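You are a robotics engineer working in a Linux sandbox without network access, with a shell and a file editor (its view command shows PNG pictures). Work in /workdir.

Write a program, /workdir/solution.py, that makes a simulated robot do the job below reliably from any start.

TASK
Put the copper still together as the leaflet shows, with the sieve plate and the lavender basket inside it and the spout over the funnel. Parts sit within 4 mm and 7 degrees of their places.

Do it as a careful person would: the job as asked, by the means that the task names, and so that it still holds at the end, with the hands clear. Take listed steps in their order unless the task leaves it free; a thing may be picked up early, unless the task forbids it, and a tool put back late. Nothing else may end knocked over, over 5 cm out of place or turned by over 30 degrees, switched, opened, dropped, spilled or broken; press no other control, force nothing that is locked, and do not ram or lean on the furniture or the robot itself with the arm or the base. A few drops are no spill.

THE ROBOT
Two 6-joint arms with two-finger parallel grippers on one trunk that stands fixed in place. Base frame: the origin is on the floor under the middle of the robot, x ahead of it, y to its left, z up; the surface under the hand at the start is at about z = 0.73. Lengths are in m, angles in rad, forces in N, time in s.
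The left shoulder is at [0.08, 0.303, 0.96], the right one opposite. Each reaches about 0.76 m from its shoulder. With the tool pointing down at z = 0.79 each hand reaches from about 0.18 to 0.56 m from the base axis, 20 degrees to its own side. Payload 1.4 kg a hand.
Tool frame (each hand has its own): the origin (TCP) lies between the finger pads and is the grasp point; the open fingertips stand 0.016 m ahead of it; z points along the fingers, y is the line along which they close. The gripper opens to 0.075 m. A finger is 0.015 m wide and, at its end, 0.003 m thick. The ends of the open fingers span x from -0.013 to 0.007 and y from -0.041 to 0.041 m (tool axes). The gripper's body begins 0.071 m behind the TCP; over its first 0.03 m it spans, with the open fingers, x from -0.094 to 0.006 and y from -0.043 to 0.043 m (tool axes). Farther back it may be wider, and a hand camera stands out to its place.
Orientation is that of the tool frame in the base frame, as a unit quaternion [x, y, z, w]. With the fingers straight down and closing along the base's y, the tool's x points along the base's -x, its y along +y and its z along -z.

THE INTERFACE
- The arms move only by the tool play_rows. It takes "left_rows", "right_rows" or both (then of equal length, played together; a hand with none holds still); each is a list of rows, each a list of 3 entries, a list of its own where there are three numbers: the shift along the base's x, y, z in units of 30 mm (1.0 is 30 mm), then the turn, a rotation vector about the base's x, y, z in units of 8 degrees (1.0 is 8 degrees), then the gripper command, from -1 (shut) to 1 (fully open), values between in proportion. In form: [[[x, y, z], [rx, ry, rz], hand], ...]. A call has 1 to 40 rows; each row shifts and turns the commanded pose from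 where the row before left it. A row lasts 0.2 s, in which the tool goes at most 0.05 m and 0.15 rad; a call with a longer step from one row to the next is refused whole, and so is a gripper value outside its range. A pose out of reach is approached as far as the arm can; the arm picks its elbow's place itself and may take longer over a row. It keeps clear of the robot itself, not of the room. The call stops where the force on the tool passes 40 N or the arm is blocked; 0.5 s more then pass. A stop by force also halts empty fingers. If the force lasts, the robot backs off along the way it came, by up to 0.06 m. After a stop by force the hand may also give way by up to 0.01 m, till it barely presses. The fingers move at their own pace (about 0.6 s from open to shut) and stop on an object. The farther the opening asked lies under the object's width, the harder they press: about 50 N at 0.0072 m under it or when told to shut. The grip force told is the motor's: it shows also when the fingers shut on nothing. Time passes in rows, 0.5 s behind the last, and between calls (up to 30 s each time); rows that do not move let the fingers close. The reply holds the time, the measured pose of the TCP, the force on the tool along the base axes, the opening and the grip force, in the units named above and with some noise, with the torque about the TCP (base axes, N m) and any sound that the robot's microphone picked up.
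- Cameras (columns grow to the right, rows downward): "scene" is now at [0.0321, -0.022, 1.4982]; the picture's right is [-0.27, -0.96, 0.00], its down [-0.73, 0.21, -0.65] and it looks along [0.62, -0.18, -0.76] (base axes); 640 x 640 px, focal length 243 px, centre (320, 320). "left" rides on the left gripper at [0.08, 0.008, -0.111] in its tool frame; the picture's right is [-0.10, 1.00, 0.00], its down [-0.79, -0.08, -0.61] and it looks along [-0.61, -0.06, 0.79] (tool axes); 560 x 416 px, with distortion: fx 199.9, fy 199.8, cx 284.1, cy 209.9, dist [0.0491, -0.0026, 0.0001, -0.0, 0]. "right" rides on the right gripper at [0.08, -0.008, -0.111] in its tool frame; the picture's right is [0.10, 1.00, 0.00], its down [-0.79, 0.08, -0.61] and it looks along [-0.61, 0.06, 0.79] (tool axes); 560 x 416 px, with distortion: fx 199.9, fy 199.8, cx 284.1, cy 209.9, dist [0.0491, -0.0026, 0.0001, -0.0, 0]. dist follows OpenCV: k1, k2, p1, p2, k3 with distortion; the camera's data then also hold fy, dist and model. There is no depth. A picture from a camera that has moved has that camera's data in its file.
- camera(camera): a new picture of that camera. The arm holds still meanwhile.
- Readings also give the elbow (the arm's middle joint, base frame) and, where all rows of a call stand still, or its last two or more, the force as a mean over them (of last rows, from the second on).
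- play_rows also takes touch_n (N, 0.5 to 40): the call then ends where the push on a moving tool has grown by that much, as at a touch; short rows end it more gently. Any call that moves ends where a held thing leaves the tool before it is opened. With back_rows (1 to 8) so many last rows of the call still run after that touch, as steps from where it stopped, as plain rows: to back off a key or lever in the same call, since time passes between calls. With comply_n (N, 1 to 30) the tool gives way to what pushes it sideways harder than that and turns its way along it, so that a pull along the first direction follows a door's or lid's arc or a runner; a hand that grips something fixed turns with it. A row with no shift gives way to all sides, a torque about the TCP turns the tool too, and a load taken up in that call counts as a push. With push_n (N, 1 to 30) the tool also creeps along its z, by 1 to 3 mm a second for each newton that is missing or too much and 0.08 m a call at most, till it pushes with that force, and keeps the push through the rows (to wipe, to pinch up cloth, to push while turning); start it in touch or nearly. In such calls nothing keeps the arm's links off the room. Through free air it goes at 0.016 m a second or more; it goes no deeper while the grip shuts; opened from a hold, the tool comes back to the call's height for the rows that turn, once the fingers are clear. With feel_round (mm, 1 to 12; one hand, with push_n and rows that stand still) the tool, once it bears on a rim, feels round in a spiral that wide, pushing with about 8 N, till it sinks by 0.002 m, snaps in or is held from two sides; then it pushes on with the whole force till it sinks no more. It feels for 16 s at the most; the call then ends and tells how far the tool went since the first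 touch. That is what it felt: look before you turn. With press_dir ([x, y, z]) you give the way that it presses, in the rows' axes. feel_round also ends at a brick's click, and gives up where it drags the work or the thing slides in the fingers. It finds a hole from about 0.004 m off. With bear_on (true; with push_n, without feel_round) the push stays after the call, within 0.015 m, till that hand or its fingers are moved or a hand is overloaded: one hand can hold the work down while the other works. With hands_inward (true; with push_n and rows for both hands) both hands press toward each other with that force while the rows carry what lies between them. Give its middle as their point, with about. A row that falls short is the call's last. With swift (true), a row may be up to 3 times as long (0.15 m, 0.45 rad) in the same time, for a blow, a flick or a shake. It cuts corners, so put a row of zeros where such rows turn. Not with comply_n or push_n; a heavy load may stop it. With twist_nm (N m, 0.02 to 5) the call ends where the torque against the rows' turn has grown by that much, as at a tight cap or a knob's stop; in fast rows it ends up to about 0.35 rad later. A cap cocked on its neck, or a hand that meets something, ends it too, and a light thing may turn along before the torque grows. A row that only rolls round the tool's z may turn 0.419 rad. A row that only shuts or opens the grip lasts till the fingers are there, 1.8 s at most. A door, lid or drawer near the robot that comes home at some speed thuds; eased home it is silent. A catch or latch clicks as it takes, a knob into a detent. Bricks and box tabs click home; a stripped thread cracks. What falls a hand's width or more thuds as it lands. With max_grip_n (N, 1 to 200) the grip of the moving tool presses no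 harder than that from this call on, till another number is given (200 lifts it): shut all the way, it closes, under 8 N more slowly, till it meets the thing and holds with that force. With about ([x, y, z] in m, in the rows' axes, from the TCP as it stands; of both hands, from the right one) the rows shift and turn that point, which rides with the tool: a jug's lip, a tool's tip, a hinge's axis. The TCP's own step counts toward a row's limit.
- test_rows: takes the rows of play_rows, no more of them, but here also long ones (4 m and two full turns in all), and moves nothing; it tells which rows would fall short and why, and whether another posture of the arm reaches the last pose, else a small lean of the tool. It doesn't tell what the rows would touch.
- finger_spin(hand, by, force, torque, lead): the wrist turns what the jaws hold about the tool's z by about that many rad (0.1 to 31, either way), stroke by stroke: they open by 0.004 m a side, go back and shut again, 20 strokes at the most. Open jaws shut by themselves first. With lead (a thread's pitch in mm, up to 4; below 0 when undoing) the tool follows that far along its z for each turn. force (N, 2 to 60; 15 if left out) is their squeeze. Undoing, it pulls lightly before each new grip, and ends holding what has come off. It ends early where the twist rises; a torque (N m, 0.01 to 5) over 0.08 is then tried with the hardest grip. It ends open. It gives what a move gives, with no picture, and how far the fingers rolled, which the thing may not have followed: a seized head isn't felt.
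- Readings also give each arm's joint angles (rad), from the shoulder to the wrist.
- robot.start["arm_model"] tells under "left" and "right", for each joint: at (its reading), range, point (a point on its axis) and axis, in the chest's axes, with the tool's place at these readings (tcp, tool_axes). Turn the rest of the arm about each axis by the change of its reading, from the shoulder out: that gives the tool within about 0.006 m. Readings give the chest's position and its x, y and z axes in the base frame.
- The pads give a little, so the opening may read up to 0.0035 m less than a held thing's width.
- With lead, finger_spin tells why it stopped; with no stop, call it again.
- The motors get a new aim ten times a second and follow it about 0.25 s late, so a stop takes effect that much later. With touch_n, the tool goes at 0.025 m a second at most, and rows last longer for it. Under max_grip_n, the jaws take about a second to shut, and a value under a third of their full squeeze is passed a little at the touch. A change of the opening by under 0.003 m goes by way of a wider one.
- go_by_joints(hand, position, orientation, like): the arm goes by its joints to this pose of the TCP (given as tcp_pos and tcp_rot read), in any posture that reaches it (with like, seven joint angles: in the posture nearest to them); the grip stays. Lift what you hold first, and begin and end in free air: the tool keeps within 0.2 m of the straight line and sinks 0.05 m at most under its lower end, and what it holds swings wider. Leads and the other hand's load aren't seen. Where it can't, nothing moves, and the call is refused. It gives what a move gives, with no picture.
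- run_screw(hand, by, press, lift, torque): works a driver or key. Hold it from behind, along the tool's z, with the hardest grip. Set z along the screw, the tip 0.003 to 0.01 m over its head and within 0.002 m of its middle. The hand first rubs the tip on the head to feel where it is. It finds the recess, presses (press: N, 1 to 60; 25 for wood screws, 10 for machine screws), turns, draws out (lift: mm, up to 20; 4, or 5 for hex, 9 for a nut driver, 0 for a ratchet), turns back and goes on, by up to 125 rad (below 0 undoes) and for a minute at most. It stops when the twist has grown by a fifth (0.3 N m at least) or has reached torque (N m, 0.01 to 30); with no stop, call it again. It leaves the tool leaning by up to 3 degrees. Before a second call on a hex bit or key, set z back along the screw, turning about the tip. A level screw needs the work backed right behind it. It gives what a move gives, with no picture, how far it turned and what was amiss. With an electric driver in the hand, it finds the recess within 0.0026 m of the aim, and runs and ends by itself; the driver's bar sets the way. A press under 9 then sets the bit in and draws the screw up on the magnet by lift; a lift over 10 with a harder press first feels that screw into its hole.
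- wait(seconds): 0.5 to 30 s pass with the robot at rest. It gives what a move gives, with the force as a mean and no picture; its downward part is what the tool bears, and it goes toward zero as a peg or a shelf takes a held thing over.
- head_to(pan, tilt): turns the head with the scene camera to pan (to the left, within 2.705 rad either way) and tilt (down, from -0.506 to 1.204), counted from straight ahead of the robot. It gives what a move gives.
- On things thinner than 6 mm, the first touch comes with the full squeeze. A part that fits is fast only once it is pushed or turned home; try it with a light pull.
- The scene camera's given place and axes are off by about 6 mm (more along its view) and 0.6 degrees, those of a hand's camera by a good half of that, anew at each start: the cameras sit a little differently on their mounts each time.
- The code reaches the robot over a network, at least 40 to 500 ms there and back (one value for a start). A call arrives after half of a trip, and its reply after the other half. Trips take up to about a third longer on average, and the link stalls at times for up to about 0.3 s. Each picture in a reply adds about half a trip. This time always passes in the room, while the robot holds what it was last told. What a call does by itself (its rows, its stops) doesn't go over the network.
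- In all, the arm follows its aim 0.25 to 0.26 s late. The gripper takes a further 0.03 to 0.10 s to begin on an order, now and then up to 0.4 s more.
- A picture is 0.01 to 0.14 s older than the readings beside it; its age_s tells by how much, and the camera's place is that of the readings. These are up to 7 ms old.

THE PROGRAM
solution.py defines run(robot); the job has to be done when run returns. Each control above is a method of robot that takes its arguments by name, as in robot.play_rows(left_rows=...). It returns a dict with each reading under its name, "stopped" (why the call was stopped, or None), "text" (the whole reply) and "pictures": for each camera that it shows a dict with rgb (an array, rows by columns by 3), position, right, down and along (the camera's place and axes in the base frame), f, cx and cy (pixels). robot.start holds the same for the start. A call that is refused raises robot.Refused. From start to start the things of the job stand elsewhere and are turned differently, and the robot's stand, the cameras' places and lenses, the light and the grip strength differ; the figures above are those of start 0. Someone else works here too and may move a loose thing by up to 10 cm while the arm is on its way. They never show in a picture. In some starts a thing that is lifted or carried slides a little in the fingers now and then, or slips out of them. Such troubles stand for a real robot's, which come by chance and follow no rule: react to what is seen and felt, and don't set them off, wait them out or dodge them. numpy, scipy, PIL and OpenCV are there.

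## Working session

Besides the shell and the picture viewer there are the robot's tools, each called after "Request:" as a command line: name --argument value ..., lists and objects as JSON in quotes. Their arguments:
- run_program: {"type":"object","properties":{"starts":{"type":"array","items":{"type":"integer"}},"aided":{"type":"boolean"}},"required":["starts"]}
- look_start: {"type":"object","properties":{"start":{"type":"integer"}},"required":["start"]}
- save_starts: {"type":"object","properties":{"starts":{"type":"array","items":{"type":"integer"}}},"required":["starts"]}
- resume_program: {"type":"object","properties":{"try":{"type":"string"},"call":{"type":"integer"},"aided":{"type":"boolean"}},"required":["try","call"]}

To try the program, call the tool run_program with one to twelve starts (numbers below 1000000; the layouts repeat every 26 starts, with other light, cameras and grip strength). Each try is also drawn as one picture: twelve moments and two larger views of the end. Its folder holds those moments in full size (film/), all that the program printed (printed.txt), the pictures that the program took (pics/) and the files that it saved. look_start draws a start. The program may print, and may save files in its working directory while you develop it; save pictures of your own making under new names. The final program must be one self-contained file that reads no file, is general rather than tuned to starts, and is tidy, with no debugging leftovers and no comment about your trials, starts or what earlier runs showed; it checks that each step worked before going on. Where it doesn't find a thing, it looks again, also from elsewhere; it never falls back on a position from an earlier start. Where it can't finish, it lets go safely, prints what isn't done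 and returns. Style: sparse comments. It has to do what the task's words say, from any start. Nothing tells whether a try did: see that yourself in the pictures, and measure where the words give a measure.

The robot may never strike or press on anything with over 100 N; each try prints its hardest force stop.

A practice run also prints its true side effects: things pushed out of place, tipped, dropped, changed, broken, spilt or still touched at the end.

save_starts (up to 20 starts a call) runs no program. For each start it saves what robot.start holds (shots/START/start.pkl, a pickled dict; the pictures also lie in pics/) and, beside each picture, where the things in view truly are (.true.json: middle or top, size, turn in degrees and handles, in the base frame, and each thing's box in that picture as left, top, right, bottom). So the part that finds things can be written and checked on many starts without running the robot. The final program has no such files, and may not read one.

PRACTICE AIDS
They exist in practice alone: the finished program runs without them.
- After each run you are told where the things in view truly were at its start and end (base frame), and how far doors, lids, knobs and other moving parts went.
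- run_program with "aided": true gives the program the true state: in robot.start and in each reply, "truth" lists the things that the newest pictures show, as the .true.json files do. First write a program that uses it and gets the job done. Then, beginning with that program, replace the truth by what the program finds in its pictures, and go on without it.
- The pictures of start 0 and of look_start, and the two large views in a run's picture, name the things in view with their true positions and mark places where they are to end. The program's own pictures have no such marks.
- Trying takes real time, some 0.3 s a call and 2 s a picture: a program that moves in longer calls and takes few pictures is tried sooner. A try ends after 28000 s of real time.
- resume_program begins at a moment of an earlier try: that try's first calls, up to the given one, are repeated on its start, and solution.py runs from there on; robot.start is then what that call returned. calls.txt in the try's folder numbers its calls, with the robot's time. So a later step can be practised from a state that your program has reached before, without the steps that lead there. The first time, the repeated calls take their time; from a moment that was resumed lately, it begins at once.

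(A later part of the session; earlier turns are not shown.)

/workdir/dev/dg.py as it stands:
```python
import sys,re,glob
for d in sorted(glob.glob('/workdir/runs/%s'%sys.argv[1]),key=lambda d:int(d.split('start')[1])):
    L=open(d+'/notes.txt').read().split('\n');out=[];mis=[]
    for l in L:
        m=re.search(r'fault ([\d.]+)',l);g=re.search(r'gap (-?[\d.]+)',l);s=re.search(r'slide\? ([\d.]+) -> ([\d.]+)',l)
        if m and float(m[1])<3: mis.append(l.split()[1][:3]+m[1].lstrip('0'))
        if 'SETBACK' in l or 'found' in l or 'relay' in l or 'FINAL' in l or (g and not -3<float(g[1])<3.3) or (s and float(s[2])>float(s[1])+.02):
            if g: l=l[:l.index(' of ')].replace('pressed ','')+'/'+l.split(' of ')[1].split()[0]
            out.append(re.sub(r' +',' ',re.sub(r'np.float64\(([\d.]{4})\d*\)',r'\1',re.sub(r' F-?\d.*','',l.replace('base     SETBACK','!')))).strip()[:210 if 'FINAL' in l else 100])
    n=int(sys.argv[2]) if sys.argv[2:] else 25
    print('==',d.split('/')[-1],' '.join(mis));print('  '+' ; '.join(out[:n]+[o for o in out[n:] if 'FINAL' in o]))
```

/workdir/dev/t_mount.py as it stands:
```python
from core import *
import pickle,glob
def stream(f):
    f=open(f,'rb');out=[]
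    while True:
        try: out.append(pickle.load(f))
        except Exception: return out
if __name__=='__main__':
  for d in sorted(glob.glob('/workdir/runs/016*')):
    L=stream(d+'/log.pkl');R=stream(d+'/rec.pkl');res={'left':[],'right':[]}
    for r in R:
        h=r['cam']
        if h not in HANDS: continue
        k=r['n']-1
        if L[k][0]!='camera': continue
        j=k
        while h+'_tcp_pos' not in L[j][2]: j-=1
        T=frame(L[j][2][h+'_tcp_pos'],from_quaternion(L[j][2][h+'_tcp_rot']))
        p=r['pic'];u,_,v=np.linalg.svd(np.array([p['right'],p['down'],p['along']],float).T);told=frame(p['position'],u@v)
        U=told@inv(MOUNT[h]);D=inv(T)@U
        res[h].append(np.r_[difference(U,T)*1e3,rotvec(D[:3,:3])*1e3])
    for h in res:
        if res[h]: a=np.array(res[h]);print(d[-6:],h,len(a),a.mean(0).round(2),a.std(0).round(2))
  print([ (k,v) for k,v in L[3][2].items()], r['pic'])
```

Request:
run_program --starts '[8,10,11,0,12,14,15,17]' --aided true

```text
start 8: the program ran to its end; ended at 1260 s after 753 calls; force stops 0; side effects: none; picture: runs/022_start8/film.png
truly, at the start (base frame, m): still base middle [0.541, -0.326, 0.741], turned 76.0 degrees; spirit burner middle [0.41, -0.039, 0.758], turned -66.0 degrees; stove ring middle [0.559, 0.098, 0.754], turned -74.0 degrees; copper boiler middle [0.577, 0.012, 0.773], turned -90.0 degrees; sieve plate middle [0.348, -0.024, 0.755], turned 99.0 degrees; copper column middle [0.715, 0.044, 0.756], turned 95.0 degrees; lavender basket middle [0.44, 0.094, 0.749], turned 76.0 degrees; onion helmet middle [0.354, -0.192, 0.758], turned -74.0 degrees; square pillar middle [0.38, -0.54, 0.773], turned -90.0 degrees; blue receiving flask middle [0.388, -0.297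, 0.754], turned -38.0 degrees; porcelain funnel middle [0.324, -0.481, 0.745], turned 27.0 degrees; cooling bucket middle [0.459, -0.645, 0.781], turned -173.0 degrees; cooling coil middle [0.36, -0.408, 0.769], turned -157.0 degrees; swan neck middle [0.597, -0.609, 0.782], turned -90.0 degrees; thermometer middle [0.483, -0.726, 0.745], turned -60.0 degrees; cooler board middle [0.485, -0.61, 0.766], turned -90.0 degrees
truly, at the end (base frame, m): still base middle [0.542, -0.326, 0.741], turned 76.0 degrees; stove ring middle [0.523, -0.41, 0.77], turned -120.0 degrees; copper boiler middle [0.523, -0.411, 0.823], turned -134.0 degrees; copper column middle [0.522, -0.41, 0.876], turned 34.0 degrees; lavender basket middle [0.523, -0.41, 0.893], turned 17.0 degrees; onion helmet middle [0.522, -0.41, 0.922], turned -104.0 degrees; square pillar middle [0.55, -0.292, 0.773], turned -104.0 degrees; blue receiving flask middle [0.564, -0.231, 0.764], turned -28.0 degrees; porcelain funnel middle [0.566, -0.231, 0.791], turned 66.0 degrees; cooling bucket middle [0.555, -0.275, 0.837], turned 76.0 degrees; cooling coil middle [0.551, -0.292, 0.855], turned -143.0 degrees; swan neck middle [0.537, -0.352, 0.93], turned 76.0 degrees; thermometer middle [0.523, -0.41, 0.977], turned -28.0 degrees
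not done: [] {'flask': 1, 'pillar': 1, 'burner': 1, 'funnel': 1, 'stove': 1, 'bucket': 2, 'recover': 0.3, 'doubt pillar': 1, 'boiler': 1, 'coil': 1, 'sieve': 1, 'column': 2, 'basket': 1, 'helmet': 2, 'swan': 3, 'thermometer': 2, 'doubt funnel': 1, 'doubt thermometer': 1}
calls 753 real 1640 cpu 215 mem 333

start 10: the program ran to its end; ended at 2425 s after 848 calls; force stops 0; side effects: st flask on the floor; picture: runs/022_start10/film.png
truly, at the start (base frame, m): still base middle [0.465, -0.275, 0.741], turned -90.0 degrees; spirit burner middle [0.344, -0.133, 0.746], turned 70.0 degrees; stove ring middle [0.421, 0.157, 0.754], turned 60.0 degrees; copper boiler middle [0.635, 0.164, 0.765], turned -67.0 degrees; sieve plate middle [0.387, 0.013, 0.755], turned 139.0 degrees; copper column middle [0.312, -0.23, 0.756], turned -10.0 degrees; lavender basket middle [0.337, 0.148, 0.749], turned 30.0 degrees; onion helmet middle [0.527, -0.042, 0.766], turned -90.0 degrees; square pillar middle [0.33, -0.49, 0.773], turned -90.0 degrees; blue receiving flask middle [0.34, -0.594, 0.77], turned 175.0 degrees; porcelain funnel middle [0.594, -0.488, 0.745], turned -170.0 degrees; cooling bucket middle [0.342, -0.355, 0.765], turned 115.0 degrees; cooling coil middle [0.587, -0.29, 0.769], turned -111.0 degrees; swan neck middle [0.547, -0.56, 0.782], turned -90.0 degrees; thermometer middle [0.476, -0.454, 0.745], turned 145.0 degrees; boiler board middle [0.435, 0.01, 0.736], turned -90.0 degrees
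truly, at the end (base frame, m): still base middle [0.465, -0.275, 0.741], turned -90.0 degrees; spirit burner middle [0.465, -0.191, 0.762], turned 64.0 degrees; stove ring middle [0.465, -0.19, 0.77], turned 30.0 degrees; copper boiler middle [0.465, -0.189, 0.823], turned -103.0 degrees; sieve plate middle [0.465, -0.189, 0.855], turned 122.0 degrees; copper column middle [0.458, -0.249, 0.767], turned -1.0 degrees; lavender basket middle [0.457, -0.274, 0.766], turned -1.0 degrees; onion helmet middle [0.527, -0.042, 0.766], turned -90.0 degrees; square pillar middle [0.465, -0.31, 0.773], turned -90.0 degrees; porcelain funnel middle [0.417, -0.448, 0.741], turned 10.0 degrees; cooling bucket middle [0.512, -0.399, 0.788], turned -126.0 degrees; cooling coil middle [0.545, -0.409, 0.772], turned 50.0 degrees; swan neck middle [0.547, -0.56, 0.782], turned -90.0 degrees; thermometer middle [0.476, -0.454, 0.745], turned 145.0 degrees; cooler board middle [0.435, -0.56, 0.766], turned -90.0 degrees; boiler board middle [0.435, 0.01, 0.736], turned -90.0 degrees
not done: ['flask', 'funnel', 'bucket', 'coil', 'column', 'basket', 'helmet', 'swan', 'thermometer'] {'flask': 8, 'pillar': 2, 'doubt bucket': 2, 'burner': 1, 'funnel': 2, 'stove': 1, 'bucket': 3, 'doubt stove': 1, 'boiler': 2, 'coil': 10, 'sieve': 3, 'recover': 2.6999999999999997, 'doubt sieve': 1, 'column': 2, 'basket': 10, 'doubt column': 2, 'doubt coil': 1, 'doubt funnel': 2, 'doubt pillar': 1, 'doubt flask': 1, 'doubt swan': 1, 'doubt thermometer': 1}
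calls 848 real 2511 cpu 620 mem 352

start 11: the program ran to its end; ended at 1499 s after 773 calls; force stops 0; side effects: none; picture: runs/022_start11/film.png
truly, at the start (base frame, m): still base middle [0.422, 0.018, 0.741], turned 76.0 degrees; spirit burner middle [0.27, 0.181, 0.746], turned -169.0 degrees; stove ring middle [0.231, 0.263, 0.766], turned -133.0 degrees; copper boiler middle [0.427, 0.362, 0.773], turned -90.0 degrees; sieve plate middle [0.222, 0.014, 0.743], turned -29.0 degrees; copper column middle [0.325, 0.452, 0.756], turned -102.0 degrees; lavender basket middle [0.485, 0.441, 0.749], turned -165.0 degrees; onion helmet middle [0.197, 0.125, 0.758], turned 152.0 degrees; square pillar middle [0.246, -0.192, 0.773], turned -92.0 degrees; blue receiving flask middle [0.21, -0.353, 0.77], turned 97.0 degrees; porcelain funnel middle [0.182, -0.261, 0.745], turned 92.0 degrees; cooling bucket middle [0.363, -0.329, 0.781], turned -177.0 degrees; cooling coil middle [0.306, -0.242, 0.785], turned 134.0 degrees; swan neck middle [0.46, -0.27, 0.782], turned -92.0 degrees; thermometer middle [0.201, -0.103, 0.745], turned 121.0 degrees; boiler board middle [0.335, 0.31, 0.736], turned -90.0 degrees
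truly, at the end (base frame, m): still base middle [0.423, 0.019, 0.741], turned 75.0 degrees; spirit burner middle [0.402, -0.063, 0.762], turned 117.0 degrees; stove ring middle [0.402, -0.064, 0.77], turned -88.0 degrees; copper boiler middle [0.402, -0.063, 0.823], turned -151.0 degrees; copper column middle [0.402, -0.062, 0.876], turned -177.0 degrees; onion helmet middle [0.403, -0.063, 0.922], turned 42.0 degrees; square pillar middle [0.432, 0.053, 0.773], turned -14.0 degrees; blue receiving flask middle [0.448, 0.114, 0.764], turned -113.0 degrees; porcelain funnel middle [0.449, 0.115, 0.791], turned -117.0 degrees; cooling bucket middle [0.437, 0.071, 0.837], turned 77.0 degrees; cooling coil middle [0.433, 0.052, 0.855], turned -145.0 degrees; swan neck middle [0.418, -0.006, 0.93], turned 75.0 degrees; thermometer middle [0.403, -0.064, 0.977], turned -136.0 degrees; boiler board middle [0.335, 0.31, 0.736], turned -90.0 degrees; cooler board middle [0.346, -0.268, 0.766], turned -92.0 degrees
not done: [] {'flask': 1, 'pillar': 2, 'doubt coil': 1, 'burner': 1, 'funnel': 3, 'recover': 0.3, 'doubt funnel': 2, 'coil': 2, 'stove': 1, 'bucket': 1, 'boiler': 1, 'sieve': 1, 'column': 1, 'basket': 1, 'helmet': 1, 'swan': 1, 'thermometer': 1, 'doubt thermometer': 1}
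calls 773 real 1731 cpu 175 mem 320

start 0: the program ran to its end; ended at 1538 s after 781 calls; force stops 0; side effects: none; picture: runs/022_start0/film.png
truly, at the start (base frame, m): still base middle [0.547, -0.224, 0.741], turned -89.0 degrees; spirit burner middle [0.412, -0.117, 0.746], turned -32.0 degrees; stove ring middle [0.446, 0.219, 0.754], turned -94.0 degrees; copper boiler middle [0.575, 0.1, 0.773], turned -95.0 degrees; sieve plate middle [0.398, -0.047, 0.751], turned 150.0 degrees; copper column middle [0.469, 0.005, 0.764], turned -95.0 degrees; lavender basket middle [0.371, -0.203, 0.749], turned -60.0 degrees; onion helmet middle [0.566, -0.004, 0.766], turned -95.0 degrees; square pillar middle [0.37, -0.443, 0.773], turned -87.0 degrees; blue receiving flask middle [0.343, -0.655, 0.754], turned -134.0 degrees; porcelain funnel middle [0.654, -0.378, 0.745], turned 126.0 degrees; cooling bucket middle [0.518, -0.496, 0.781], turned -166.0 degrees; cooling coil middle [0.465, -0.638, 0.769], turned 104.0 degrees; swan neck middle [0.591, -0.499, 0.782], turned -87.0 degrees; thermometer middle [0.348, -0.301, 0.745], turned -158.0 degrees; boiler board middle [0.479, 0.056, 0.736], turned -95.0 degrees
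truly, at the end (base frame, m): still base middle [0.548, -0.224, 0.741], turned -90.0 degrees; spirit burner middle [0.547, -0.139, 0.762], turned 66.0 degrees; stove ring middle [0.547, -0.139, 0.77], turned -153.0 degrees; copper boiler middle [0.548, -0.14, 0.823], turned -118.0 degrees; sieve plate middle [0.547, -0.14, 0.855], turned -175.0 degrees; copper column middle [0.549, -0.139, 0.876], turned -112.0 degrees; onion helmet middle [0.549, -0.139, 0.922], turned -99.0 degrees; square pillar middle [0.548, -0.259, 0.773], turned -90.0 degrees; blue receiving flask middle [0.549, -0.321, 0.764], turned -88.0 degrees; porcelain funnel middle [0.55, -0.322, 0.791], turned 157.0 degrees; cooling bucket middle [0.548, -0.278, 0.837], turned -90.0 degrees; cooling coil middle [0.549, -0.259, 0.855], turned 158.0 degrees; swan neck middle [0.55, -0.198, 0.93], turned -90.0 degrees; thermometer middle [0.549, -0.139, 0.978], turned 174.0 degrees; cooler board middle [0.479, -0.506, 0.766], turned -86.0 degrees; boiler board middle [0.478, 0.056, 0.736], turned -95.0 degrees
not done: [] {'flask': 1, 'pillar': 1, 'burner': 1, 'funnel': 1, 'stove': 1, 'bucket': 1, 'boiler': 1, 'coil': 1, 'sieve': 2, 'column': 1, 'basket': 1, 'helmet': 1, 'swan': 1, 'thermometer': 2, 'doubt funnel': 1, 'doubt thermometer': 1}
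calls 781 real 1781 cpu 160 mem 308

start 12: the program ran to its end; ended at 1323 s after 639 calls; force stops 0; side effects: none; picture: runs/022_start12/film.png
truly, at the start (base frame, m): still base middle [0.517, -0.292, 0.741], turned -94.0 degrees; spirit burner middle [0.363, 0.065, 0.758], turned -2.0 degrees; stove ring middle [0.516, 0.13, 0.761], turned -5.0 degrees; copper boiler middle [0.416, 0.162, 0.765], turned -77.0 degrees; sieve plate middle [0.338, -0.065, 0.755], turned -34.0 degrees; copper column middle [0.305, 0.165, 0.756], turned -150.0 degrees; lavender basket middle [0.52, 0.053, 0.759], turned 89.0 degrees; onion helmet middle [0.343, -0.217, 0.758], turned 117.0 degrees; square pillar middle [0.33, -0.49, 0.773], turned -90.0 degrees; blue receiving flask middle [0.292, -0.315, 0.754], turned 16.0 degrees; porcelain funnel middle [0.604, -0.658, 0.745], turned 82.0 degrees; cooling bucket middle [0.474, -0.718, 0.751], turned 20.0 degrees; cooling coil middle [0.353, -0.419, 0.769], turned -113.0 degrees; swan neck middle [0.547, -0.559, 0.782], turned -90.0 degrees; thermometer middle [0.278, -0.421, 0.745], turned 47.0 degrees; cooler board middle [0.435, -0.56, 0.766], turned -90.0 degrees
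truly, at the end (base frame, m): still base middle [0.517, -0.292, 0.741], turned -94.0 degrees; spirit burner middle [0.524, -0.208, 0.762], turned -38.0 degrees; stove ring middle [0.524, -0.208, 0.77], turned -46.0 degrees; copper boiler middle [0.525, -0.208, 0.823], turned -114.0 degrees; sieve plate middle [0.525, -0.208, 0.855], turned -69.0 degrees; copper column middle [0.525, -0.207, 0.876], turned 154.0 degrees; lavender basket middle [0.526, -0.207, 0.893], turned 48.0 degrees; onion helmet middle [0.525, -0.208, 0.922], turned 115.0 degrees; square pillar middle [0.515, -0.327, 0.773], turned -94.0 degrees; blue receiving flask middle [0.511, -0.389, 0.764], turned 62.0 degrees; porcelain funnel middle [0.512, -0.389, 0.791], turned 100.0 degrees; cooling bucket middle [0.514, -0.345, 0.837], turned -94.0 degrees; cooling coil middle [0.516, -0.327, 0.855], turned -91.0 degrees; swan neck middle [0.521, -0.267, 0.93], turned -94.0 degrees; thermometer middle [0.526, -0.208, 0.978], turned 144.0 degrees; cooler board middle [0.435, -0.56, 0.766], turned -90.0 degrees
not done: [] {'flask': 3, 'recover': 0.3, 'doubt flask': 1, 'pillar': 1, 'burner': 1, 'funnel': 1, 'stove': 1, 'bucket': 3, 'boiler': 1, 'coil': 1, 'sieve': 1, 'column': 1, 'basket': 1, 'helmet': 1, 'swan': 1, 'thermometer': 1, 'doubt funnel': 1, 'doubt thermometer': 1}
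calls 639 real 1540 cpu 213 mem 324

start 14: the program ran to its end; ended at 1431 s after 723 calls; force stops 0; side effects: none; picture: runs/022_start14/film.png
truly, at the start (base frame, m): still base middle [0.312, 0.033, 0.741], turned 56.0 degrees; spirit burner middle [0.316, 0.334, 0.758], turned 4.0 degrees; stove ring middle [0.291, 0.41, 0.766], turned 94.0 degrees; copper boiler middle [0.587, 0.422, 0.765], turned -170.0 degrees; sieve plate middle [0.387, 0.366, 0.754], turned -145.0 degrees; copper column middle [0.306, 0.262, 0.764], turned -89.0 degrees; lavender basket middle [0.423, 0.262, 0.761], turned -108.0 degrees; square pillar middle [0.25, -0.185, 0.773], turned -90.0 degrees; blue receiving flask middle [0.494, -0.055, 0.754], turned 36.0 degrees; porcelain funnel middle [0.319, -0.41, 0.745], turned -68.0 degrees; cooling bucket middle [0.35, -0.224, 0.781], turned -163.0 degrees; cooling coil middle [0.373, -0.42, 0.755], turned 178.0 degrees; swan neck middle [0.467, -0.257, 0.782], turned -90.0 degrees; thermometer middle [0.204, -0.2, 0.745], turned -124.0 degrees; boiler board middle [0.31, 0.314, 0.736], turned -89.0 degrees; cooler board middle [0.355, -0.256, 0.766], turned -90.0 degrees
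truly, at the end (base frame, m): still base middle [0.307, 0.027, 0.741], turned 56.0 degrees; spirit burner middle [0.259, -0.044, 0.762], turned -60.0 degrees; stove ring middle [0.26, -0.044, 0.77], turned 10.0 degrees; copper boiler middle [0.259, -0.045, 0.823], turned 114.0 degrees; copper column middle [0.259, -0.045, 0.876], turned -149.0 degrees; onion helmet middle [0.259, -0.045, 0.922], turned -169.0 degrees; porcelain funnel middle [0.36, 0.108, 0.791], turned -42.0 degrees; cooling bucket middle [0.337, 0.07, 0.837], turned 58.0 degrees; cooling coil middle [0.327, 0.054, 0.855], turned -78.0 degrees; swan neck middle [0.293, 0.004, 0.93], turned 56.0 degrees; thermometer middle [0.26, -0.045, 0.977], turned 140.0 degrees; boiler board middle [0.31, 0.314, 0.736], turned -89.0 degrees; cooler board middle [0.355, -0.256, 0.766], turned -90.0 degrees
not done: [] {'flask': 1, 'doubt boiler': 1, 'pillar': 1, 'burner': 1, 'funnel': 1, 'stove': 1, 'doubt bucket': 1, 'bucket': 1, 'boiler': 1, 'coil': 2, 'doubt swan': 1, 'doubt column': 1, 'sieve': 1, 'doubt basket': 1, 'basket': 2, 'column': 1, 'helmet': 1, 'swan': 2, 'thermometer': 1, 'doubt funnel': 1, 'doubt thermometer': 1}
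calls 723 real 1719 cpu 204 mem 320

start 15: the program ran to its end; ended at 1337 s after 650 calls; force stops 0; side effects: none; picture: runs/022_start15/film.png
truly, at the start (base frame, m): still base middle [0.403, -0.028, 0.741], turned -92.0 degrees; spirit burner middle [0.328, 0.279, 0.758], turned 80.0 degrees; stove ring middle [0.395, 0.39, 0.754], turned 89.0 degrees; copper boiler middle [0.477, 0.312, 0.773], turned -90.0 degrees; sieve plate middle [0.32, 0.38, 0.743], turned -91.0 degrees; copper column middle [0.283, 0.112, 0.756], turned -131.0 degrees; lavender basket middle [0.394, 0.275, 0.761], turned -77.0 degrees; onion helmet middle [0.477, 0.208, 0.766], turned -90.0 degrees; square pillar middle [0.311, -0.26, 0.773], turned -87.0 degrees; blue receiving flask middle [0.471, -0.465, 0.747], turned -173.0 degrees; porcelain funnel middle [0.255, -0.33, 0.741], turned -139.0 degrees; cooling bucket middle [0.352, -0.477, 0.765], turned -131.0 degrees; cooling coil middle [0.535, -0.141, 0.769], turned 82.0 degrees; swan neck middle [0.531, -0.318, 0.782], turned -87.0 degrees; thermometer middle [0.288, -0.103, 0.745], turned 33.0 degrees; boiler board middle [0.385, 0.26, 0.736], turned -90.0 degrees
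truly, at the end (base frame, m): still base middle [0.403, -0.028, 0.741], turned -92.0 degrees; spirit burner middle [0.406, 0.056, 0.762], turned 78.0 degrees; stove ring middle [0.407, 0.057, 0.77], turned 34.0 degrees; copper boiler middle [0.407, 0.057, 0.823], turned 144.0 degrees; copper column middle [0.406, 0.057, 0.876], turned -120.0 degrees; onion helmet middle [0.406, 0.057, 0.922], turned -113.0 degrees; square pillar middle [0.402, -0.063, 0.773], turned -92.0 degrees; blue receiving flask middle [0.401, -0.124, 0.764], turned -162.0 degrees; porcelain funnel middle [0.401, -0.123, 0.791], turned 111.0 degrees; cooling bucket middle [0.402, -0.08, 0.837], turned -92.0 degrees; cooling coil middle [0.402, -0.062, 0.855], turned 103.0 degrees; swan neck middle [0.404, -0.002, 0.93], turned -92.0 degrees; thermometer middle [0.405, 0.058, 0.977], turned 57.0 degrees; boiler board middle [0.385, 0.26, 0.736], turned -90.0 degrees; cooler board middle [0.419, -0.325, 0.766], turned -87.0 degrees
not done: [] {'flask': 2, 'pillar': 1, 'burner': 1, 'funnel': 1, 'stove': 1, 'bucket': 1, 'doubt boiler': 1, 'boiler': 4, 'recover': 0.6, 'coil': 1, 'sieve': 1, 'column': 1, 'basket': 1, 'helmet': 1, 'swan': 1, 'thermometer': 1, 'doubt funnel': 1, 'doubt thermometer': 1}
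calls 650 real 1571 cpu 221 mem 349

start 17: the program ran to its end; ended at 1335 s after 663 calls; force stops 0; side effects: none; picture: runs/022_start17/film.png
truly, at the start (base frame, m): still base middle [0.479, -0.04, 0.741], turned 1.0 degrees; spirit burner middle [0.508, 0.105, 0.746], turned -103.0 degrees; stove ring middle [0.463, 0.41, 0.754], turned -108.0 degrees; copper boiler middle [0.653, 0.411, 0.765], turned -103.0 degrees; sieve plate middle [0.481, 0.166, 0.755], turned -122.0 degrees; copper column middle [0.326, 0.115, 0.756], turned -155.0 degrees; lavender basket middle [0.3, 0.277, 0.744], turned 55.0 degrees; onion helmet middle [0.581, 0.077, 0.758], turned 169.0 degrees; square pillar middle [0.38, -0.24, 0.773], turned -90.0 degrees; blue receiving flask middle [0.353, -0.451, 0.754], turned 161.0 degrees; porcelain funnel middle [0.623, -0.154, 0.745], turned 166.0 degrees; cooling bucket middle [0.457, -0.273, 0.781], turned 115.0 degrees; cooling coil middle [0.455, -0.448, 0.769], turned 88.0 degrees; swan neck middle [0.597, -0.31, 0.782], turned -90.0 degrees; thermometer middle [0.403, -0.16, 0.745], turned -136.0 degrees; cooler board middle [0.485, -0.31, 0.766], turned -90.0 degrees
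truly, at the end (base frame, m): still base middle [0.48, -0.04, 0.741], turned 1.0 degrees; spirit burner middle [0.394, -0.042, 0.762], turned -123.0 degrees; stove ring middle [0.395, -0.043, 0.77], turned -166.0 degrees; copper boiler middle [0.396, -0.043, 0.823], turned -166.0 degrees; copper column middle [0.395, -0.043, 0.876], turned -179.0 degrees; onion helmet middle [0.396, -0.043, 0.922], turned 150.0 degrees; square pillar middle [0.515, -0.039, 0.773], turned -89.0 degrees; blue receiving flask middle [0.577, -0.037, 0.764], turned -138.0 degrees; porcelain funnel middle [0.579, -0.038, 0.791], turned 176.0 degrees; cooling bucket middle [0.534, -0.038, 0.837], turned 1.0 degrees; cooling coil middle [0.516, -0.038, 0.855], turned 132.0 degrees; swan neck middle [0.455, -0.041, 0.93], turned 3.0 degrees; thermometer middle [0.396, -0.044, 0.977], turned -124.0 degrees; boiler board middle [0.485, 0.26, 0.736], turned -90.0 degrees; cooler board middle [0.485, -0.31, 0.766], turned -90.0 degrees
not done: [] {'flask': 1, 'pillar': 1, 'burner': 1, 'funnel': 1, 'stove': 1, 'bucket': 1, 'boiler': 1, 'coil': 1, 'sieve': 2, 'column': 2, 'basket': 2, 'helmet': 1, 'swan': 1, 'thermometer': 1, 'doubt funnel': 1, 'doubt thermometer': 1}
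calls 663 real 1586 cpu 195 mem 331
```

```bash
cd /workdir; python dev/dg.py '022*' 60
```

```text
== 022_start0 fla.17 pil.17 bur.18 fun.36 sto.37 buc.34 boi.62 coi.30 sie.29 col.32 bas.37 hel.37 swa.47 the.71 the.71 fun.49 the.97
  345 sieve gap 15.7/16.6 ; 360 sieve gap 16.0/16.6 ; 374 sieve gap 16.5/16.6 ; 390 sieve gap 14.9/16.6 ; 404 sieve gap 16.6/16.6 ; 419 sieve gap 14.2/16.6 ; 468 sieve gap 15.4/16.6 ; 483 sieve gap 15.4/16.6 ; 498 sieve gap 16.1/16.6 ; 699 swan gap 8.1/9.1 ; 999 FINAL fl1.0 pi0.0 bu1.0 fu2.2 st1.0 bu0.5 bo1.0 co1.8 si1.4 co1.0 ba1.0 he1.0 sw2.1 th1.0t7
== 022_start8 fla.25 pil.17 bur.27 fun.43 sto.29 pil.30 buc.27 boi.69 coi.40 sie.46 col.47 bas.47 hel.80 hel.84 hel.47 swa.25 the1.05 the1.02 the.43 fun.50 the.38
  226 ! the seat of the bucket has moved ; 367 column plan left c12.7 lean 60 60 relay t0 ; 549 swan plan right c32.3 lean 50 48 relay t4 ; 585 swan plan right c17.4 lean 46 46 relay t4 ; 999 FINAL fl1.7 pi0.5 bu0.8 fu1.0 st2.2 bu0.9 bo3.0 co1.6 si3.0 co1.6 ba2.2 he1.6 sw1.8 th2.4
== 022_start10 fla.14 pil.28 bur.30 fun.20 sto.30 buc.27 sto.17 boi.89 boi.36 coi.39 sie.24 col.22 fun.40
  270 boiler slide? 0.46 -> 0.63 [ 3.2 -0.9 -0.7 -0.3 -1. 0. ] ; 347 ! the sieve is not where it was ; 360 sieve found {'sieve': (0.64, 0.62, 0.56)} ; 503 coil found {'column': (0.55, 0.55, 0.5)} ; 524 coil found {} ; 524 ! not found: coil, basket ; 550 bucket found {} ; 571 bucket found {} ; 571 ! not found: bucket, coil, basket ; 617 flask found {'pillar': (0.69, 0.68, 0.56), 'funnel': (0.65, 0.65, 0.5), 'bucket': (0.63, 0.62, 0 ; 638 flask found {} ; 638 ! not found: flask, coil, basket ; 652 flask found {} ; 673 flask found {} ; 673 ! not found: flask, coil, basket ; 687 flask found {} ; 708 flask found {} ; 708 ! not found: flask, coil, basket ; 722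 flask found {} ; 743 flask found {} ; 743 ! not found: flask, coil, basket ; 757 flask found {} ; 778 flask found {} ; 778 ! not found: flask, coil, basket ; 792 flask found {} ; 813 flask found {} ; 813 ! not found: flask, coil, basket ; 827 flask found {} ; 848 flask found {} ; 848 ! not found: flask, coil, basket ; 999 FINAL fl1011.9t90z-747 pi0.0 bu1.0 fu102.9t59z-50 st0.0 bu97.9t90y-36z-49 bo1.0 co151.1t91z-81 si1.0 co124.1t90z-109 ba152.5t90z-127 he223.8z-156 sw353.8z-148 th352.3z-233
== 022_start11 fla.30 pil.25 bur.10 fun.36 sto.37 buc.39 boi.43 coi.41 sie.36 col.45 bas.28 hel.41 swa.26 the.32 fun.38 the.53
  93 pillar gap 13.2/12.0 ; 94 pillar then gap 11.5/12.0 ; 105 pillar gap 12.2/12.0 ; 106 pillar then gap 11.5/12.0 ; 118 pillar gap 11.9/12.0 ; 119 pillar then gap 11.8/12.0 ; 129 pillar gap 11.6/12.0 ; 130 pillar then gap 10.7/12.0 ; 144 pillar gap 12.3/12.0 ; 145 pillar then gap 10.6/12.0 ; 148 pillar slide? 0.42 -> 0.69 [ 3.2 19.5 -3.2 15.7 -2.7 -0.7] ; 158 pillar gap 8.5/12.0 ; 159 pillar then gap 11.0/12.0 ; 196 pillar slide? 0.61 -> 0.67 [ 0.6 5.1 -1.8 3.6 -0.5 0.2] ; 208 pillar gap 10.3/12.1 ; 209 pillar then gap 10.9/12.1 ; 221 pillar gap 11.9/12.1 ; 222 pillar then gap 11.1/12.1 ; 234 pillar gap 11.4/12.1 ; 235 pillar then gap 10.9/12.1 ; 290 ! no way to take the funnel ; 294 coil plan right c4.4 lean 0 0 relay t0 ; 999 FINAL fl1.3 pi0.2 bu1.0 fu2.5 st1.3 bu0.4y2 bo1.0 co1.9 si1.5 co1.5 ba1.0 he2.0 sw1.7 th2.4
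== 022_start12 fla.19 pil.50 bur.23 fun.32 sto.26 buc.25 boi.37 coi.38 sie.23 col.21 bas.48 hel.41 swa.44 the.48 fun.44 the.50
  35 ! the flask is not where it was ; 47 flask found {'flask': (0.47, 0.46, 0.47)} ; 223 bucket plan right c17.2 lean 32 32 relay t89 ; 254 bucket plan right c9.9 lean 40 50 relay t0 ; 999 FINAL fl0.8 pi0.4 bu1.3 fu1.8 st1.3 bu0.8 bo2.2 co2.1 si2.2 co2.1 ba3.1 he2.2 sw2.3 th3.2
== 022_start14 fla.36 pil.20 bur.29 fun.38 sto.29 buc.23 boi.38 coi.50 sie.27 col.15 bas.14 hel.33 swa.74 swa.49 the.45 fun.40 the.55
  58 flask gap 4.7/6.0 ; 59 flask then gap 3.8/6.0 ; 71 flask gap 5.7/6.0 ; 72 flask then gap 4.3/6.0 ; 83 flask gap 6.6/6.0 ; 84 flask then gap 4.6/6.0 ; 96 flask gap 6.2/6.0 ; 97 flask then gap 4.6/6.0 ; 108 flask gap 6.6/6.0 ; 109 flask then gap 4.7/6.0 ; 158 pillar gap 15.0/12.0 ; 159 pillar then gap 12.3/12.0 ; 172 pillar gap 11.9/12.0 ; 173 pillar then gap 11.7/12.0 ; 184 pillar gap 12.0/12.0 ; 185 pillar then gap 11.3/12.0 ; 387 coil plan right c11.6 lean 1 2 relay t92 ; 465 coil slide? 0.43 -> 0.46 [ 7.7 -1.7 1.4 -1.4 -6.1 0. ] ; 525 basket found {'basket': (0.71, 0.71, 0.56)} ; 999 FINAL fl0.6 pi0.4 bu0.7 fu1.4 st0.8 bu1.4y2 bo1.6 co2.5 si1.6 co1.6 ba0.7 he1.6 sw1.9 th1.9
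== 022_start15 fla.29 pil.26 bur.37 fun.38 sto.33 buc.35 boi.27 coi.47 sie.37 col.32 bas.24 hel.25 swa.33 the.51 fun.27 the.38
  31 flask plan right c15.5 lean 3 0 relay t90 ; 304 ! the left arm: stopped in row 9 (left hand): the held thing left the tool; the commanded pose i ; 305 ! the boiler slipped out of the fingers ; 314 boiler found {} ; 334 boiler found {'boiler': (0.47, 0.46, 0.47)} ; 351 boiler slide? 0.53 -> 0.59 [-0. -1.4 2. -0.1 0. -0. ] ; 999 FINAL fl1.7 pi0.2 bu0.9 fu2.4 st1.0 bu1.7 bo1.0 co1.8 si0.1 co0.1 ba0.1 he0.1 sw0.7 th1.7
== 022_start17 fla.23 pil.25 bur.19 fun.32 sto.27 buc.22 boi.64 coi.35 sie.70 sie.52 col.80 col.80 col.61 bas.56 hel.68 swa.37 the.59 fun.39 the.49
  91 pillar gap 11.9/12.1 ; 92 pillar then gap 10.9/12.1 ; 103 pillar gap 11.4/12.1 ; 455 basket plan left c14.2 lean 7 20 relay t90 ; 626 thermometer gap 13.2/13.5 ; 999 FINAL fl1.3 pi0.4 bu1.1 fu2.0 st1.5 bu1.2 bo1.8 co2.3 si2.5 co1.5 ba2.5 he1.8 sw0.9y2 th2.9
```

```bash
cd /workdir; awk '$1>=385 && $1<=530' runs/022_start10/notes.txt | cut -c1-220; ls runs/022_start10 | head -150 | tail -90 | tr '\n' ' '
```

```text
385 sieve    aligned   e0.7 -0.1 19.6 r0.2 F0 -0 -0 w11
391 sieve    pressed gap 0.9 of 16.6 15.8/-0.0 12.7/-0.3 7.4/-0.2 4.6/0.6 1.1/-0.0 0.9/2.8 F-1 -1 3 w11
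392 sieve    down      e2.2 0.6 0.9 r0.2 F-1 -1 3 w11 | siev 0.46/25 boil 0.66/267 | true 1 0 33 t1 b-t 0.5 0.8 -0.1 t0.2
396 sieve    left      F-0 0 0 w24 | siev 0.49/42 boil 0.63/256 | true 0 0 32 t0 b-t 0.8 0.4 0.4 t0.7
398 sieve    inspect   F-2 -0 0 w24 | siev 0.42/41 boil 0.61/174 | true 0 0 32 t0 b-t -0.1 0.3 1.0 t0.3
400 sieve    inspect   F0 -0 0 w24 | siev 0.38/38 boil 0.64/228 | true 0 0 32 t0 b-t 0.2 0.4 0.9 t0.4
400 sieve    fault 0.24
400 column   plan right c3.1 lean 10 10 True
402 column   inspect   F-1 1 0 w60 | colu 0.52/168 boil 0.58/127 | abs t0 b-t -4.4 5.4 -0.0 t0.1
402 column   fault 57.00
404 column   hover     e-0.4 0.5 40.8 r0.2 F0 -1 0 w60 | colu 0.67/208 boil 0.55/104 | abs t0 b-t -4.3 5.5 -0.0 t0.1
409 column   at grasp  e0.0 -0.8 5.8 r0.5 F1 -0 0 w60 | colu 0.62/240 | abs t0 b-t -4.3 5.5 -0.0 t0.1
411 column   shut 41.7 of 42.0 e-1.5 -0.7 -0.2 r0.2
413 column   lifted    F-0 -1 -2 w42 | colu 0.66/221 boil 0.22/12 | abs t1 b-t -3.4 5.3 0.0 t0.8
415 column   over      e1.2 3.0 42.2 r0.5 F-3 -0 -0 w42 | colu 0.58/220 boil 0.52/168 | true 0 4 96 t1 b-t 0.5 -0.4 -0.8 t0.5
417 column   near      e1.3 -1.0 28.7 r0.2 F0 -0 0 w42 | colu 0.64/220 boil 0.56/173 | true 1 0 82 t0 b-t -0.2 -0.5 -0.3 t0.1
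421 column   near      e0.7 -1.2 18.2 r0.2 F0 0 -1 w42 | colu 0.62/220 boil 0.55/177 | true 0 0 72 t0 b-t 0.3 -0.6 -0.8 t0.1
423 column   aligned   e-0.5 -1.1 10.4 r0.3 F0 -0 -1 w42
427 column   pressed gap -0.6 of 8.1 8.5/0.4 5.4/0.7 0.4/0.1 -0.6/3.3 F2 1 2 w42
428 column   down      e0.3 0.3 -0.1 r0.2 F2 1 2 w42 | colu 0.60/204 boil 0.62/167 | true 0 1 53 t0 b-t -0.0 -0.3 -0.1 t0.2
432 column   left      F-1 0 0 w55 | colu 0.61/206 boil 0.59/149 | true 0 1 53 t0 b-t -0.3 -0.5 -0.2 t0.6
434 column   inspect   F-0 0 1 w55 | colu 0.61/176 boil 0.65/186 | true 0 1 53 t0 b-t -0.5 -0.5 -0.2 t0.6
434 column   fault 0.22
434 basket   plan right c7.5 lean 20 20 True
436 basket   inspect   F-0 -1 0 w30 | bask 0.63/95 | abs t0 b-t -11.6 4.1 0.0 t0.0
436 basket   fault 110.79
438 basket   hover     e-0.2 1.6 40.4 r0.7 F-1 -1 -0 w30 | bask 0.73/137 | abs t0 b-t -11.5 4.6 0.0 t0.0
443 basket   at grasp  e-0.7 0.8 6.1 r0.1 F-0 0 -0 w30 | bask 0.74/148 | abs t0 b-t -11.3 4.7 0.0 t0.1
446 basket   shut 11.1 of 12.0 e-0.7 -1.6 -4.3 r0.4
448 basket   lifted    F0 0 -1 w11 | bask 0.77/124 | abs t1 b-t -11.1 4.9 0.6 t0.2
450 basket   over      e0.6 3.3 53.3 r0.5 F4 1 1 w11 | bask 0.73/125 colu 0.63/174 | true 1 4 70 t1 b-t -0.2 -0.4 0.3 t0.5
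452 basket   near      e0.4 0.1 48.8 r0.2 F1 1 0 w11 | bask 0.75/125 colu 0.60/170 | true 0 0 65 t0 b-t 0.5 0.2 0.8 t0.1
456 basket   near      e-1.6 -0.6 36.4 r0.3 F-0 0 -1 w11 | bask 0.76/124 colu 0.54/167 | true -2 0 53 t1 b-t 0.6 -0.5 0.4 t0.2
459 basket   aligned   e-1.0 -0.9 28.3 r0.1 F-0 0 -1 w11
466 basket   pressed gap 0.5 of 28.2 28.1/0.0 24.3/0.5 20.6/0.6 13.7/0.4 5.6/0.5 1.6/-0.5 0.5/2.6 F0 0 2 w11
467 basket   slide? 0.47 -> 0.39 [ 1.4  1.1 -0.1  2.  -2.5 -0. ] F0 0 2 w11
467 basket   down      e0.8 0.1 0.1 r0.7 F0 0 2 w11 | bask 0.47/34 colu 0.59/181 | true 1 0 17 t0 b-t -0.6 0.0 0.1 t0.7
471 basket   left      F-1 -1 -1 w23 | bask 0.09/59 colu 0.21/207 | true 1 0 17 t1 b-t -0.7 0.9 0.2 t1.0 LOW column 0.21/207
473 basket   inspect   F0 0 -0 w23 | bask 0.08/46 colu 0.17/169 | true -4 5 15 t19 b-t 5.1 -3.2 1.7 t1.7 LOW column 0.17/169
475 basket   inspect   F1 -0 -0 w23 | bask 0.05/84 colu 0.18/130 | true -8 8 12 t39 b-t 9.3 -6.3 4.6 t1.8 LOW boiler 0.28/119, column 0.18/130
475 basket   LOST     
477 column   inspect   F0 0 0 w23 | colu 0.20/151 boil 0.33/140 | true -4 5 102 t40 b-t 6.8 -5.5 -49.1 t4.1 LOW boiler 0.33/140
479 column   inspect   F1 1 0 w24 | colu 0.15/179 boil 0.54/192 | true -8 -60 -56 t90 b-t 11.7 59.4 108.4 t2.2 LOW coil 0.03/71, bucket 0.06/72
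481 column   inspect   F1 0 -0 w24 | colu 0.06/160 boil 0.60/207 | true -8 -60 -56 t90 b-t 11.6 59.4 108.5 t2.3 LOW pillar 0.25/38, coil 0.11/53, bucket 0.10/173
481 column   LOST     
483 coil     inspect   F-1 -0 -1 w24 | coil 0.26/67 buck 0.08/189 | true 0 13 21 t11 b-t -2.7 7.3 -5.6 t5.5 LOW pillar 0.15/40, bucket 0.08/189
485 coil     inspect   F-0 0 -0 w24 | coil 0.13/85 buck 0.15/226 | true 0 13 21 t11 b-t -3.9 8.2 -5.6 t4.7 LOW bucket 0.15/226
487 coil     inspect   F1 -0 -0 w24 | coil 0.26/88 buck 0.16/204 | true 0 13 21 t11 b-t -4.1 8.3 -5.8 t4.3 LOW bucket 0.16/204
487 coil     LOST     
489 coil     search    F1 2 -0 w24 | buck 0.13/205 LOW bucket 0.13/205
491 coil     search    F0 -0 -0 w24 | buck 0.17/222 LOW bucket 0.17/222
493 coil     search    F2 0 -1 w24 | buck 0.14/127 LOW pillar 0.30/48, bucket 0.14/127
495 coil     search    F1 0 -1 w24 | buck 0.17/145 LOW bucket 0.17/145
497 column   search    F-1 0 1 w24 | boil 0.61/219 LOW bucket 0.07/213
499 column   search    F0 -1 -0 w24 | boil 0.59/225 LOW pillar 0.25/36, bucket 0.13/163
501 column   search    F-1 -1 -0 w24 | boil 0.63/176 LOW bucket 0.07/192
503 column   search    F-1 -0 -1 w24 | boil 0.63/165 LOW bucket 0.07/145
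503 coil     found {'column': (np.float64(0.5504803244621855), np.float64(0.5524398667441122), 0.5)}
524 coil     found {} 
524 base     SETBACK not found: coil, basket
526 funnel   inspect   F-2 1 -0 w24 | funn 0.66/92 flas 0.76/23 | true 0 -1 27 t0 b-t 0.7 -0.3 -0.3 t1.5 LOW bucket 0.12/182
528 funnel   inspect   F-1 0 -0 w24 | funn 0.31/98 flas 0.67/5 | abs t0 b-t -1.3 8.4 0.1 t1.6 LOW bucket 0.08/350
530 funnel   inspect   F-0 -0 0 w24 | funn 0.70/95 flas 0.76/21 | true 0 -1 27 t0 b-t 0.2 -0.1 0.0 t0.8 LOW bucket 0.29/102
530 funnel   fault 0.40
v209_stove_down.jpg v213_stove_left.jpg v215_stove_inspect.jpg v217_bucket_inspect.jpg v219_bucket_hover.jpg v224_bucket_at.jpg v229_bucket_lifted.jpg v231_bucket_over.jpg v233_bucket_near.jpg v237_bucket_near.jpg v245_bucket_down.jpg v249_bucket_left.jpg v251_bucket_inspect.jpg v253_stove_inspect.jpg v255_stove_inspect.jpg v258_boiler_inspect.jpg v260_boiler_hover.jpg v265_boiler_at.jpg v271_boiler_lifted.jpg v273_boiler_over.jpg v275_boiler_near.jpg v280_boiler_near.jpg v287_boiler_down.jpg v291_boiler_left.jpg v293_boiler_inspect.jpg v296_boiler_inspect.jpg v298_coil_inspect.jpg v300_coil_hover.jpg v304_coil_at.jpg v309_coil_lifted.jpg v311_coil_over.jpg v313_coil_near.jpg v318_coil_near.jpg v332_coil_down.jpg v336_coil_left.jpg v338_coil_inspect.jpg v340_sieve_inspect.jpg v342_sieve_hover.jpg v347_sieve_at.jpg v350_sieve_inspect.jpg v352_sieve_inspect.jpg v354_sieve_inspect.jpg v356_sieve_search.jpg v358_sieve_search.jpg v360_sieve_search.jpg v362_sieve_inspect.jpg v364_sieve_hover.jpg v369_sieve_at.jpg v374_sieve_lifted.jpg v376_sieve_over.jpg v378_sieve_near.jpg v383_sieve_near.jpg v392_sieve_down.jpg v396_sieve_left.jpg v398_sieve_inspect.jpg v400_sieve_inspect.jpg v402_column_inspect.jpg v404_column_hover.jpg v409_column_at.jpg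 v413_column_lifted.jpg v415_column_over.jpg v417_column_near.jpg v421_column_near.jpg v428_column_down.jpg v432_column_left.jpg v434_column_inspect.jpg v436_basket_inspect.jpg v438_basket_hover.jpg v443_basket_at.jpg v448_basket_lifted.jpg v450_basket_over.jpg v452_basket_near.jpg v456_basket_near.jpg v467_basket_down.jpg v471_basket_left.jpg v473_basket_inspect.jpg v475_basket_inspect.jpg v477_column_inspect.jpg v479_column_inspect.jpg v481_column_inspect.jpg v483_coil_inspect.jpg v485_coil_inspect.jpg v487_coil_inspect.jpg v489_coil_search.jpg v491_coil_search.jpg v493_coil_search.jpg v495_coil_search.jpg v497_column_search.jpg v499_column_search.jpg v501_column_search.jpg 
```

View /workdir/runs/022_start10/film.png

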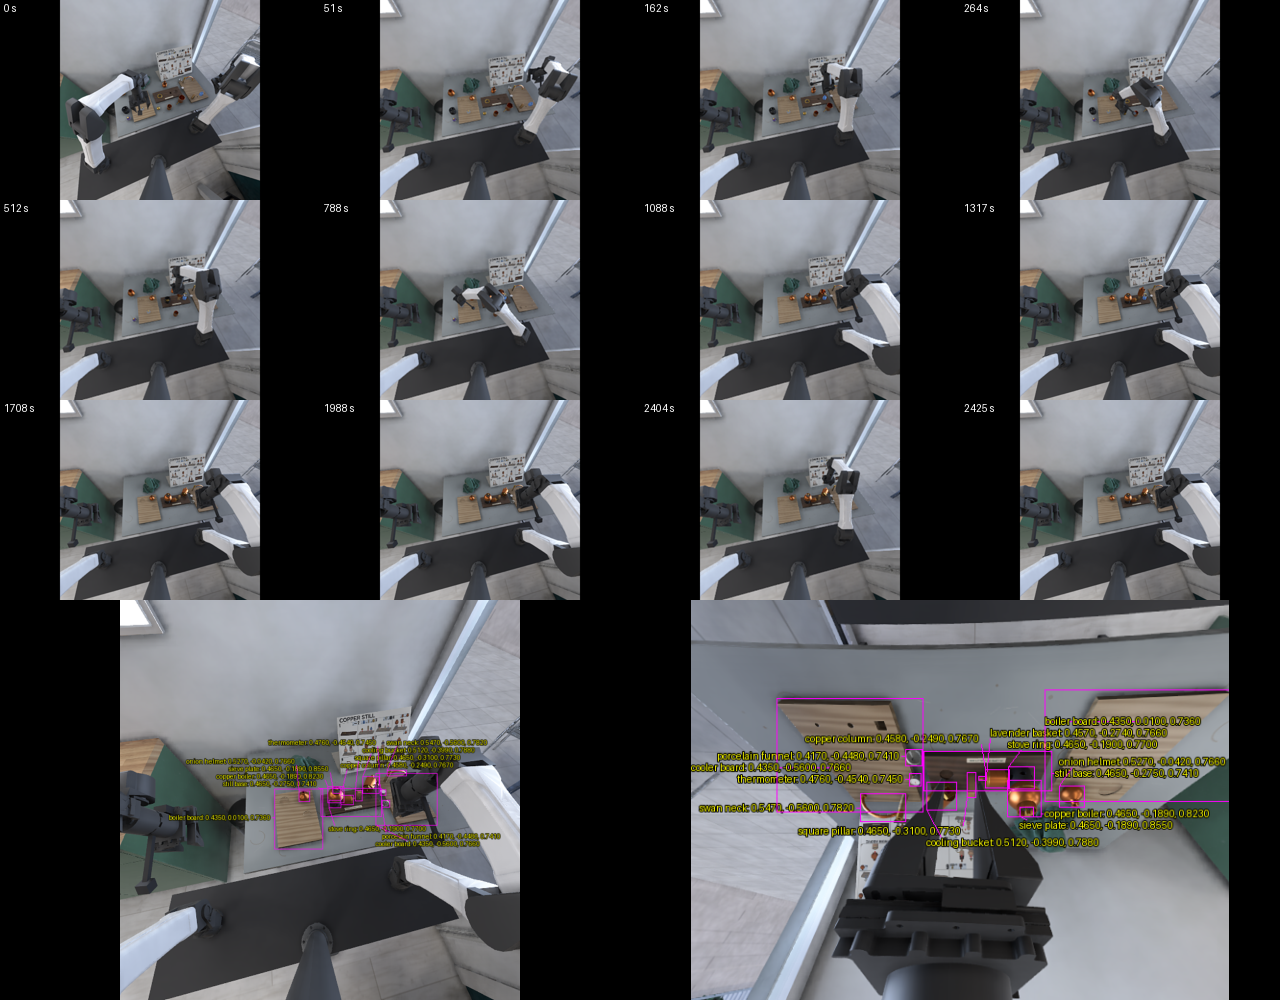

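```bash
cd /workdir/runs/022_start10; python - <<'E'
import cv2,numpy as np
fs=['v456_basket_near.jpg','v467_basket_down.jpg','v471_basket_left.jpg','v473_basket_inspect.jpg']
im=[cv2.imread(f) for f in fs];print(im[0].shape)
im=[i[150:750,260:860] for i in im]
cv2.imwrite('/workdir/pics/a.png',np.vstack([np.hstack(im[:2]),np.hstack(im[2:])]))
E
cat /workdir/dev/z.py; sed -n 466,476p calls.txt | cut -c1-250
```

```text
(832, 1120, 3)
"""zoomed raw+overlay crops of recorded views: z.py run name n1 n2 ..."""
from spy import *
from t_mount import stream
from show import *
import sys,glob,json
def views(run,ns=None):
    d='/workdir/runs/'+run;L=[l[0] for l in stream(d+'/log.pkl')];P=sorted(f for f in glob.glob(d+'/pics/*.png') if '/000_' not in f)
    for r in stream(d+'/rec.pkl'):
        if ns is not None and r['n'] not in ns: continue
        f=P[L[:r['n']].count('camera')-1];pic=dict(r['pic']);pic['rgb']=cv2.imread(f)[...,::-1]
        v=View(r['cam'],pic);v.pose,v.width,v.q,v.white=r['pose'],r['width'],r['q'],r['white']
        v.fixed=[(f"{h}:{s}" if h==v.name else ':',sh,r['tools'][h]@frame(Y*s*v.width[h]/2)) for h in HANDS for s,sh in FINGERS.items()]+[(':',PALM,r['tools'][h]) for h in HANDS]
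        v.blockers=[(n,SHAPES[n],T) for n,T in r['things'].items()]+v.fixed
        yield r,v
if __name__=='__main__':
    ims=[];name=sys.argv[2];rad=float(sys.argv[3])*MM
    for r,v in views(sys.argv[1],[int(a) for a in sys.argv[4:]]):
        c=apply(r['things'][name],SHAPES[name].centre*(1,1,.6));p=v.project(c)[0];k=rad*v.f[0]/((c-v.pose[:3,3])@v.pose[:3,2])
        for dots in (0,1):
            im=draw(v,300/(2*k),(p[0]-k,p[1]-k,p[0]+k+1,p[1]+k+1),dots=dots)[:300,:300][::-1,::-1].copy();cv2.putText(im,'%d %s'%(r['n'],r['tag']),(3,15),0,.5,(0,255,255),1);ims.append(im)
    sheet('/workdir/pics/a.png',ims,4)
466 967.1 s play_rows
467 967.5 s camera
468 970.7 s play_rows
469 972.8 s play_rows
470 975.3 s play_rows
471 975.7 s camera
472 981.3 s play_rows
473 981.7 s camera
474 990.4 s play_rows
475 990.7 s camera
476 993.5 s play_rows
```

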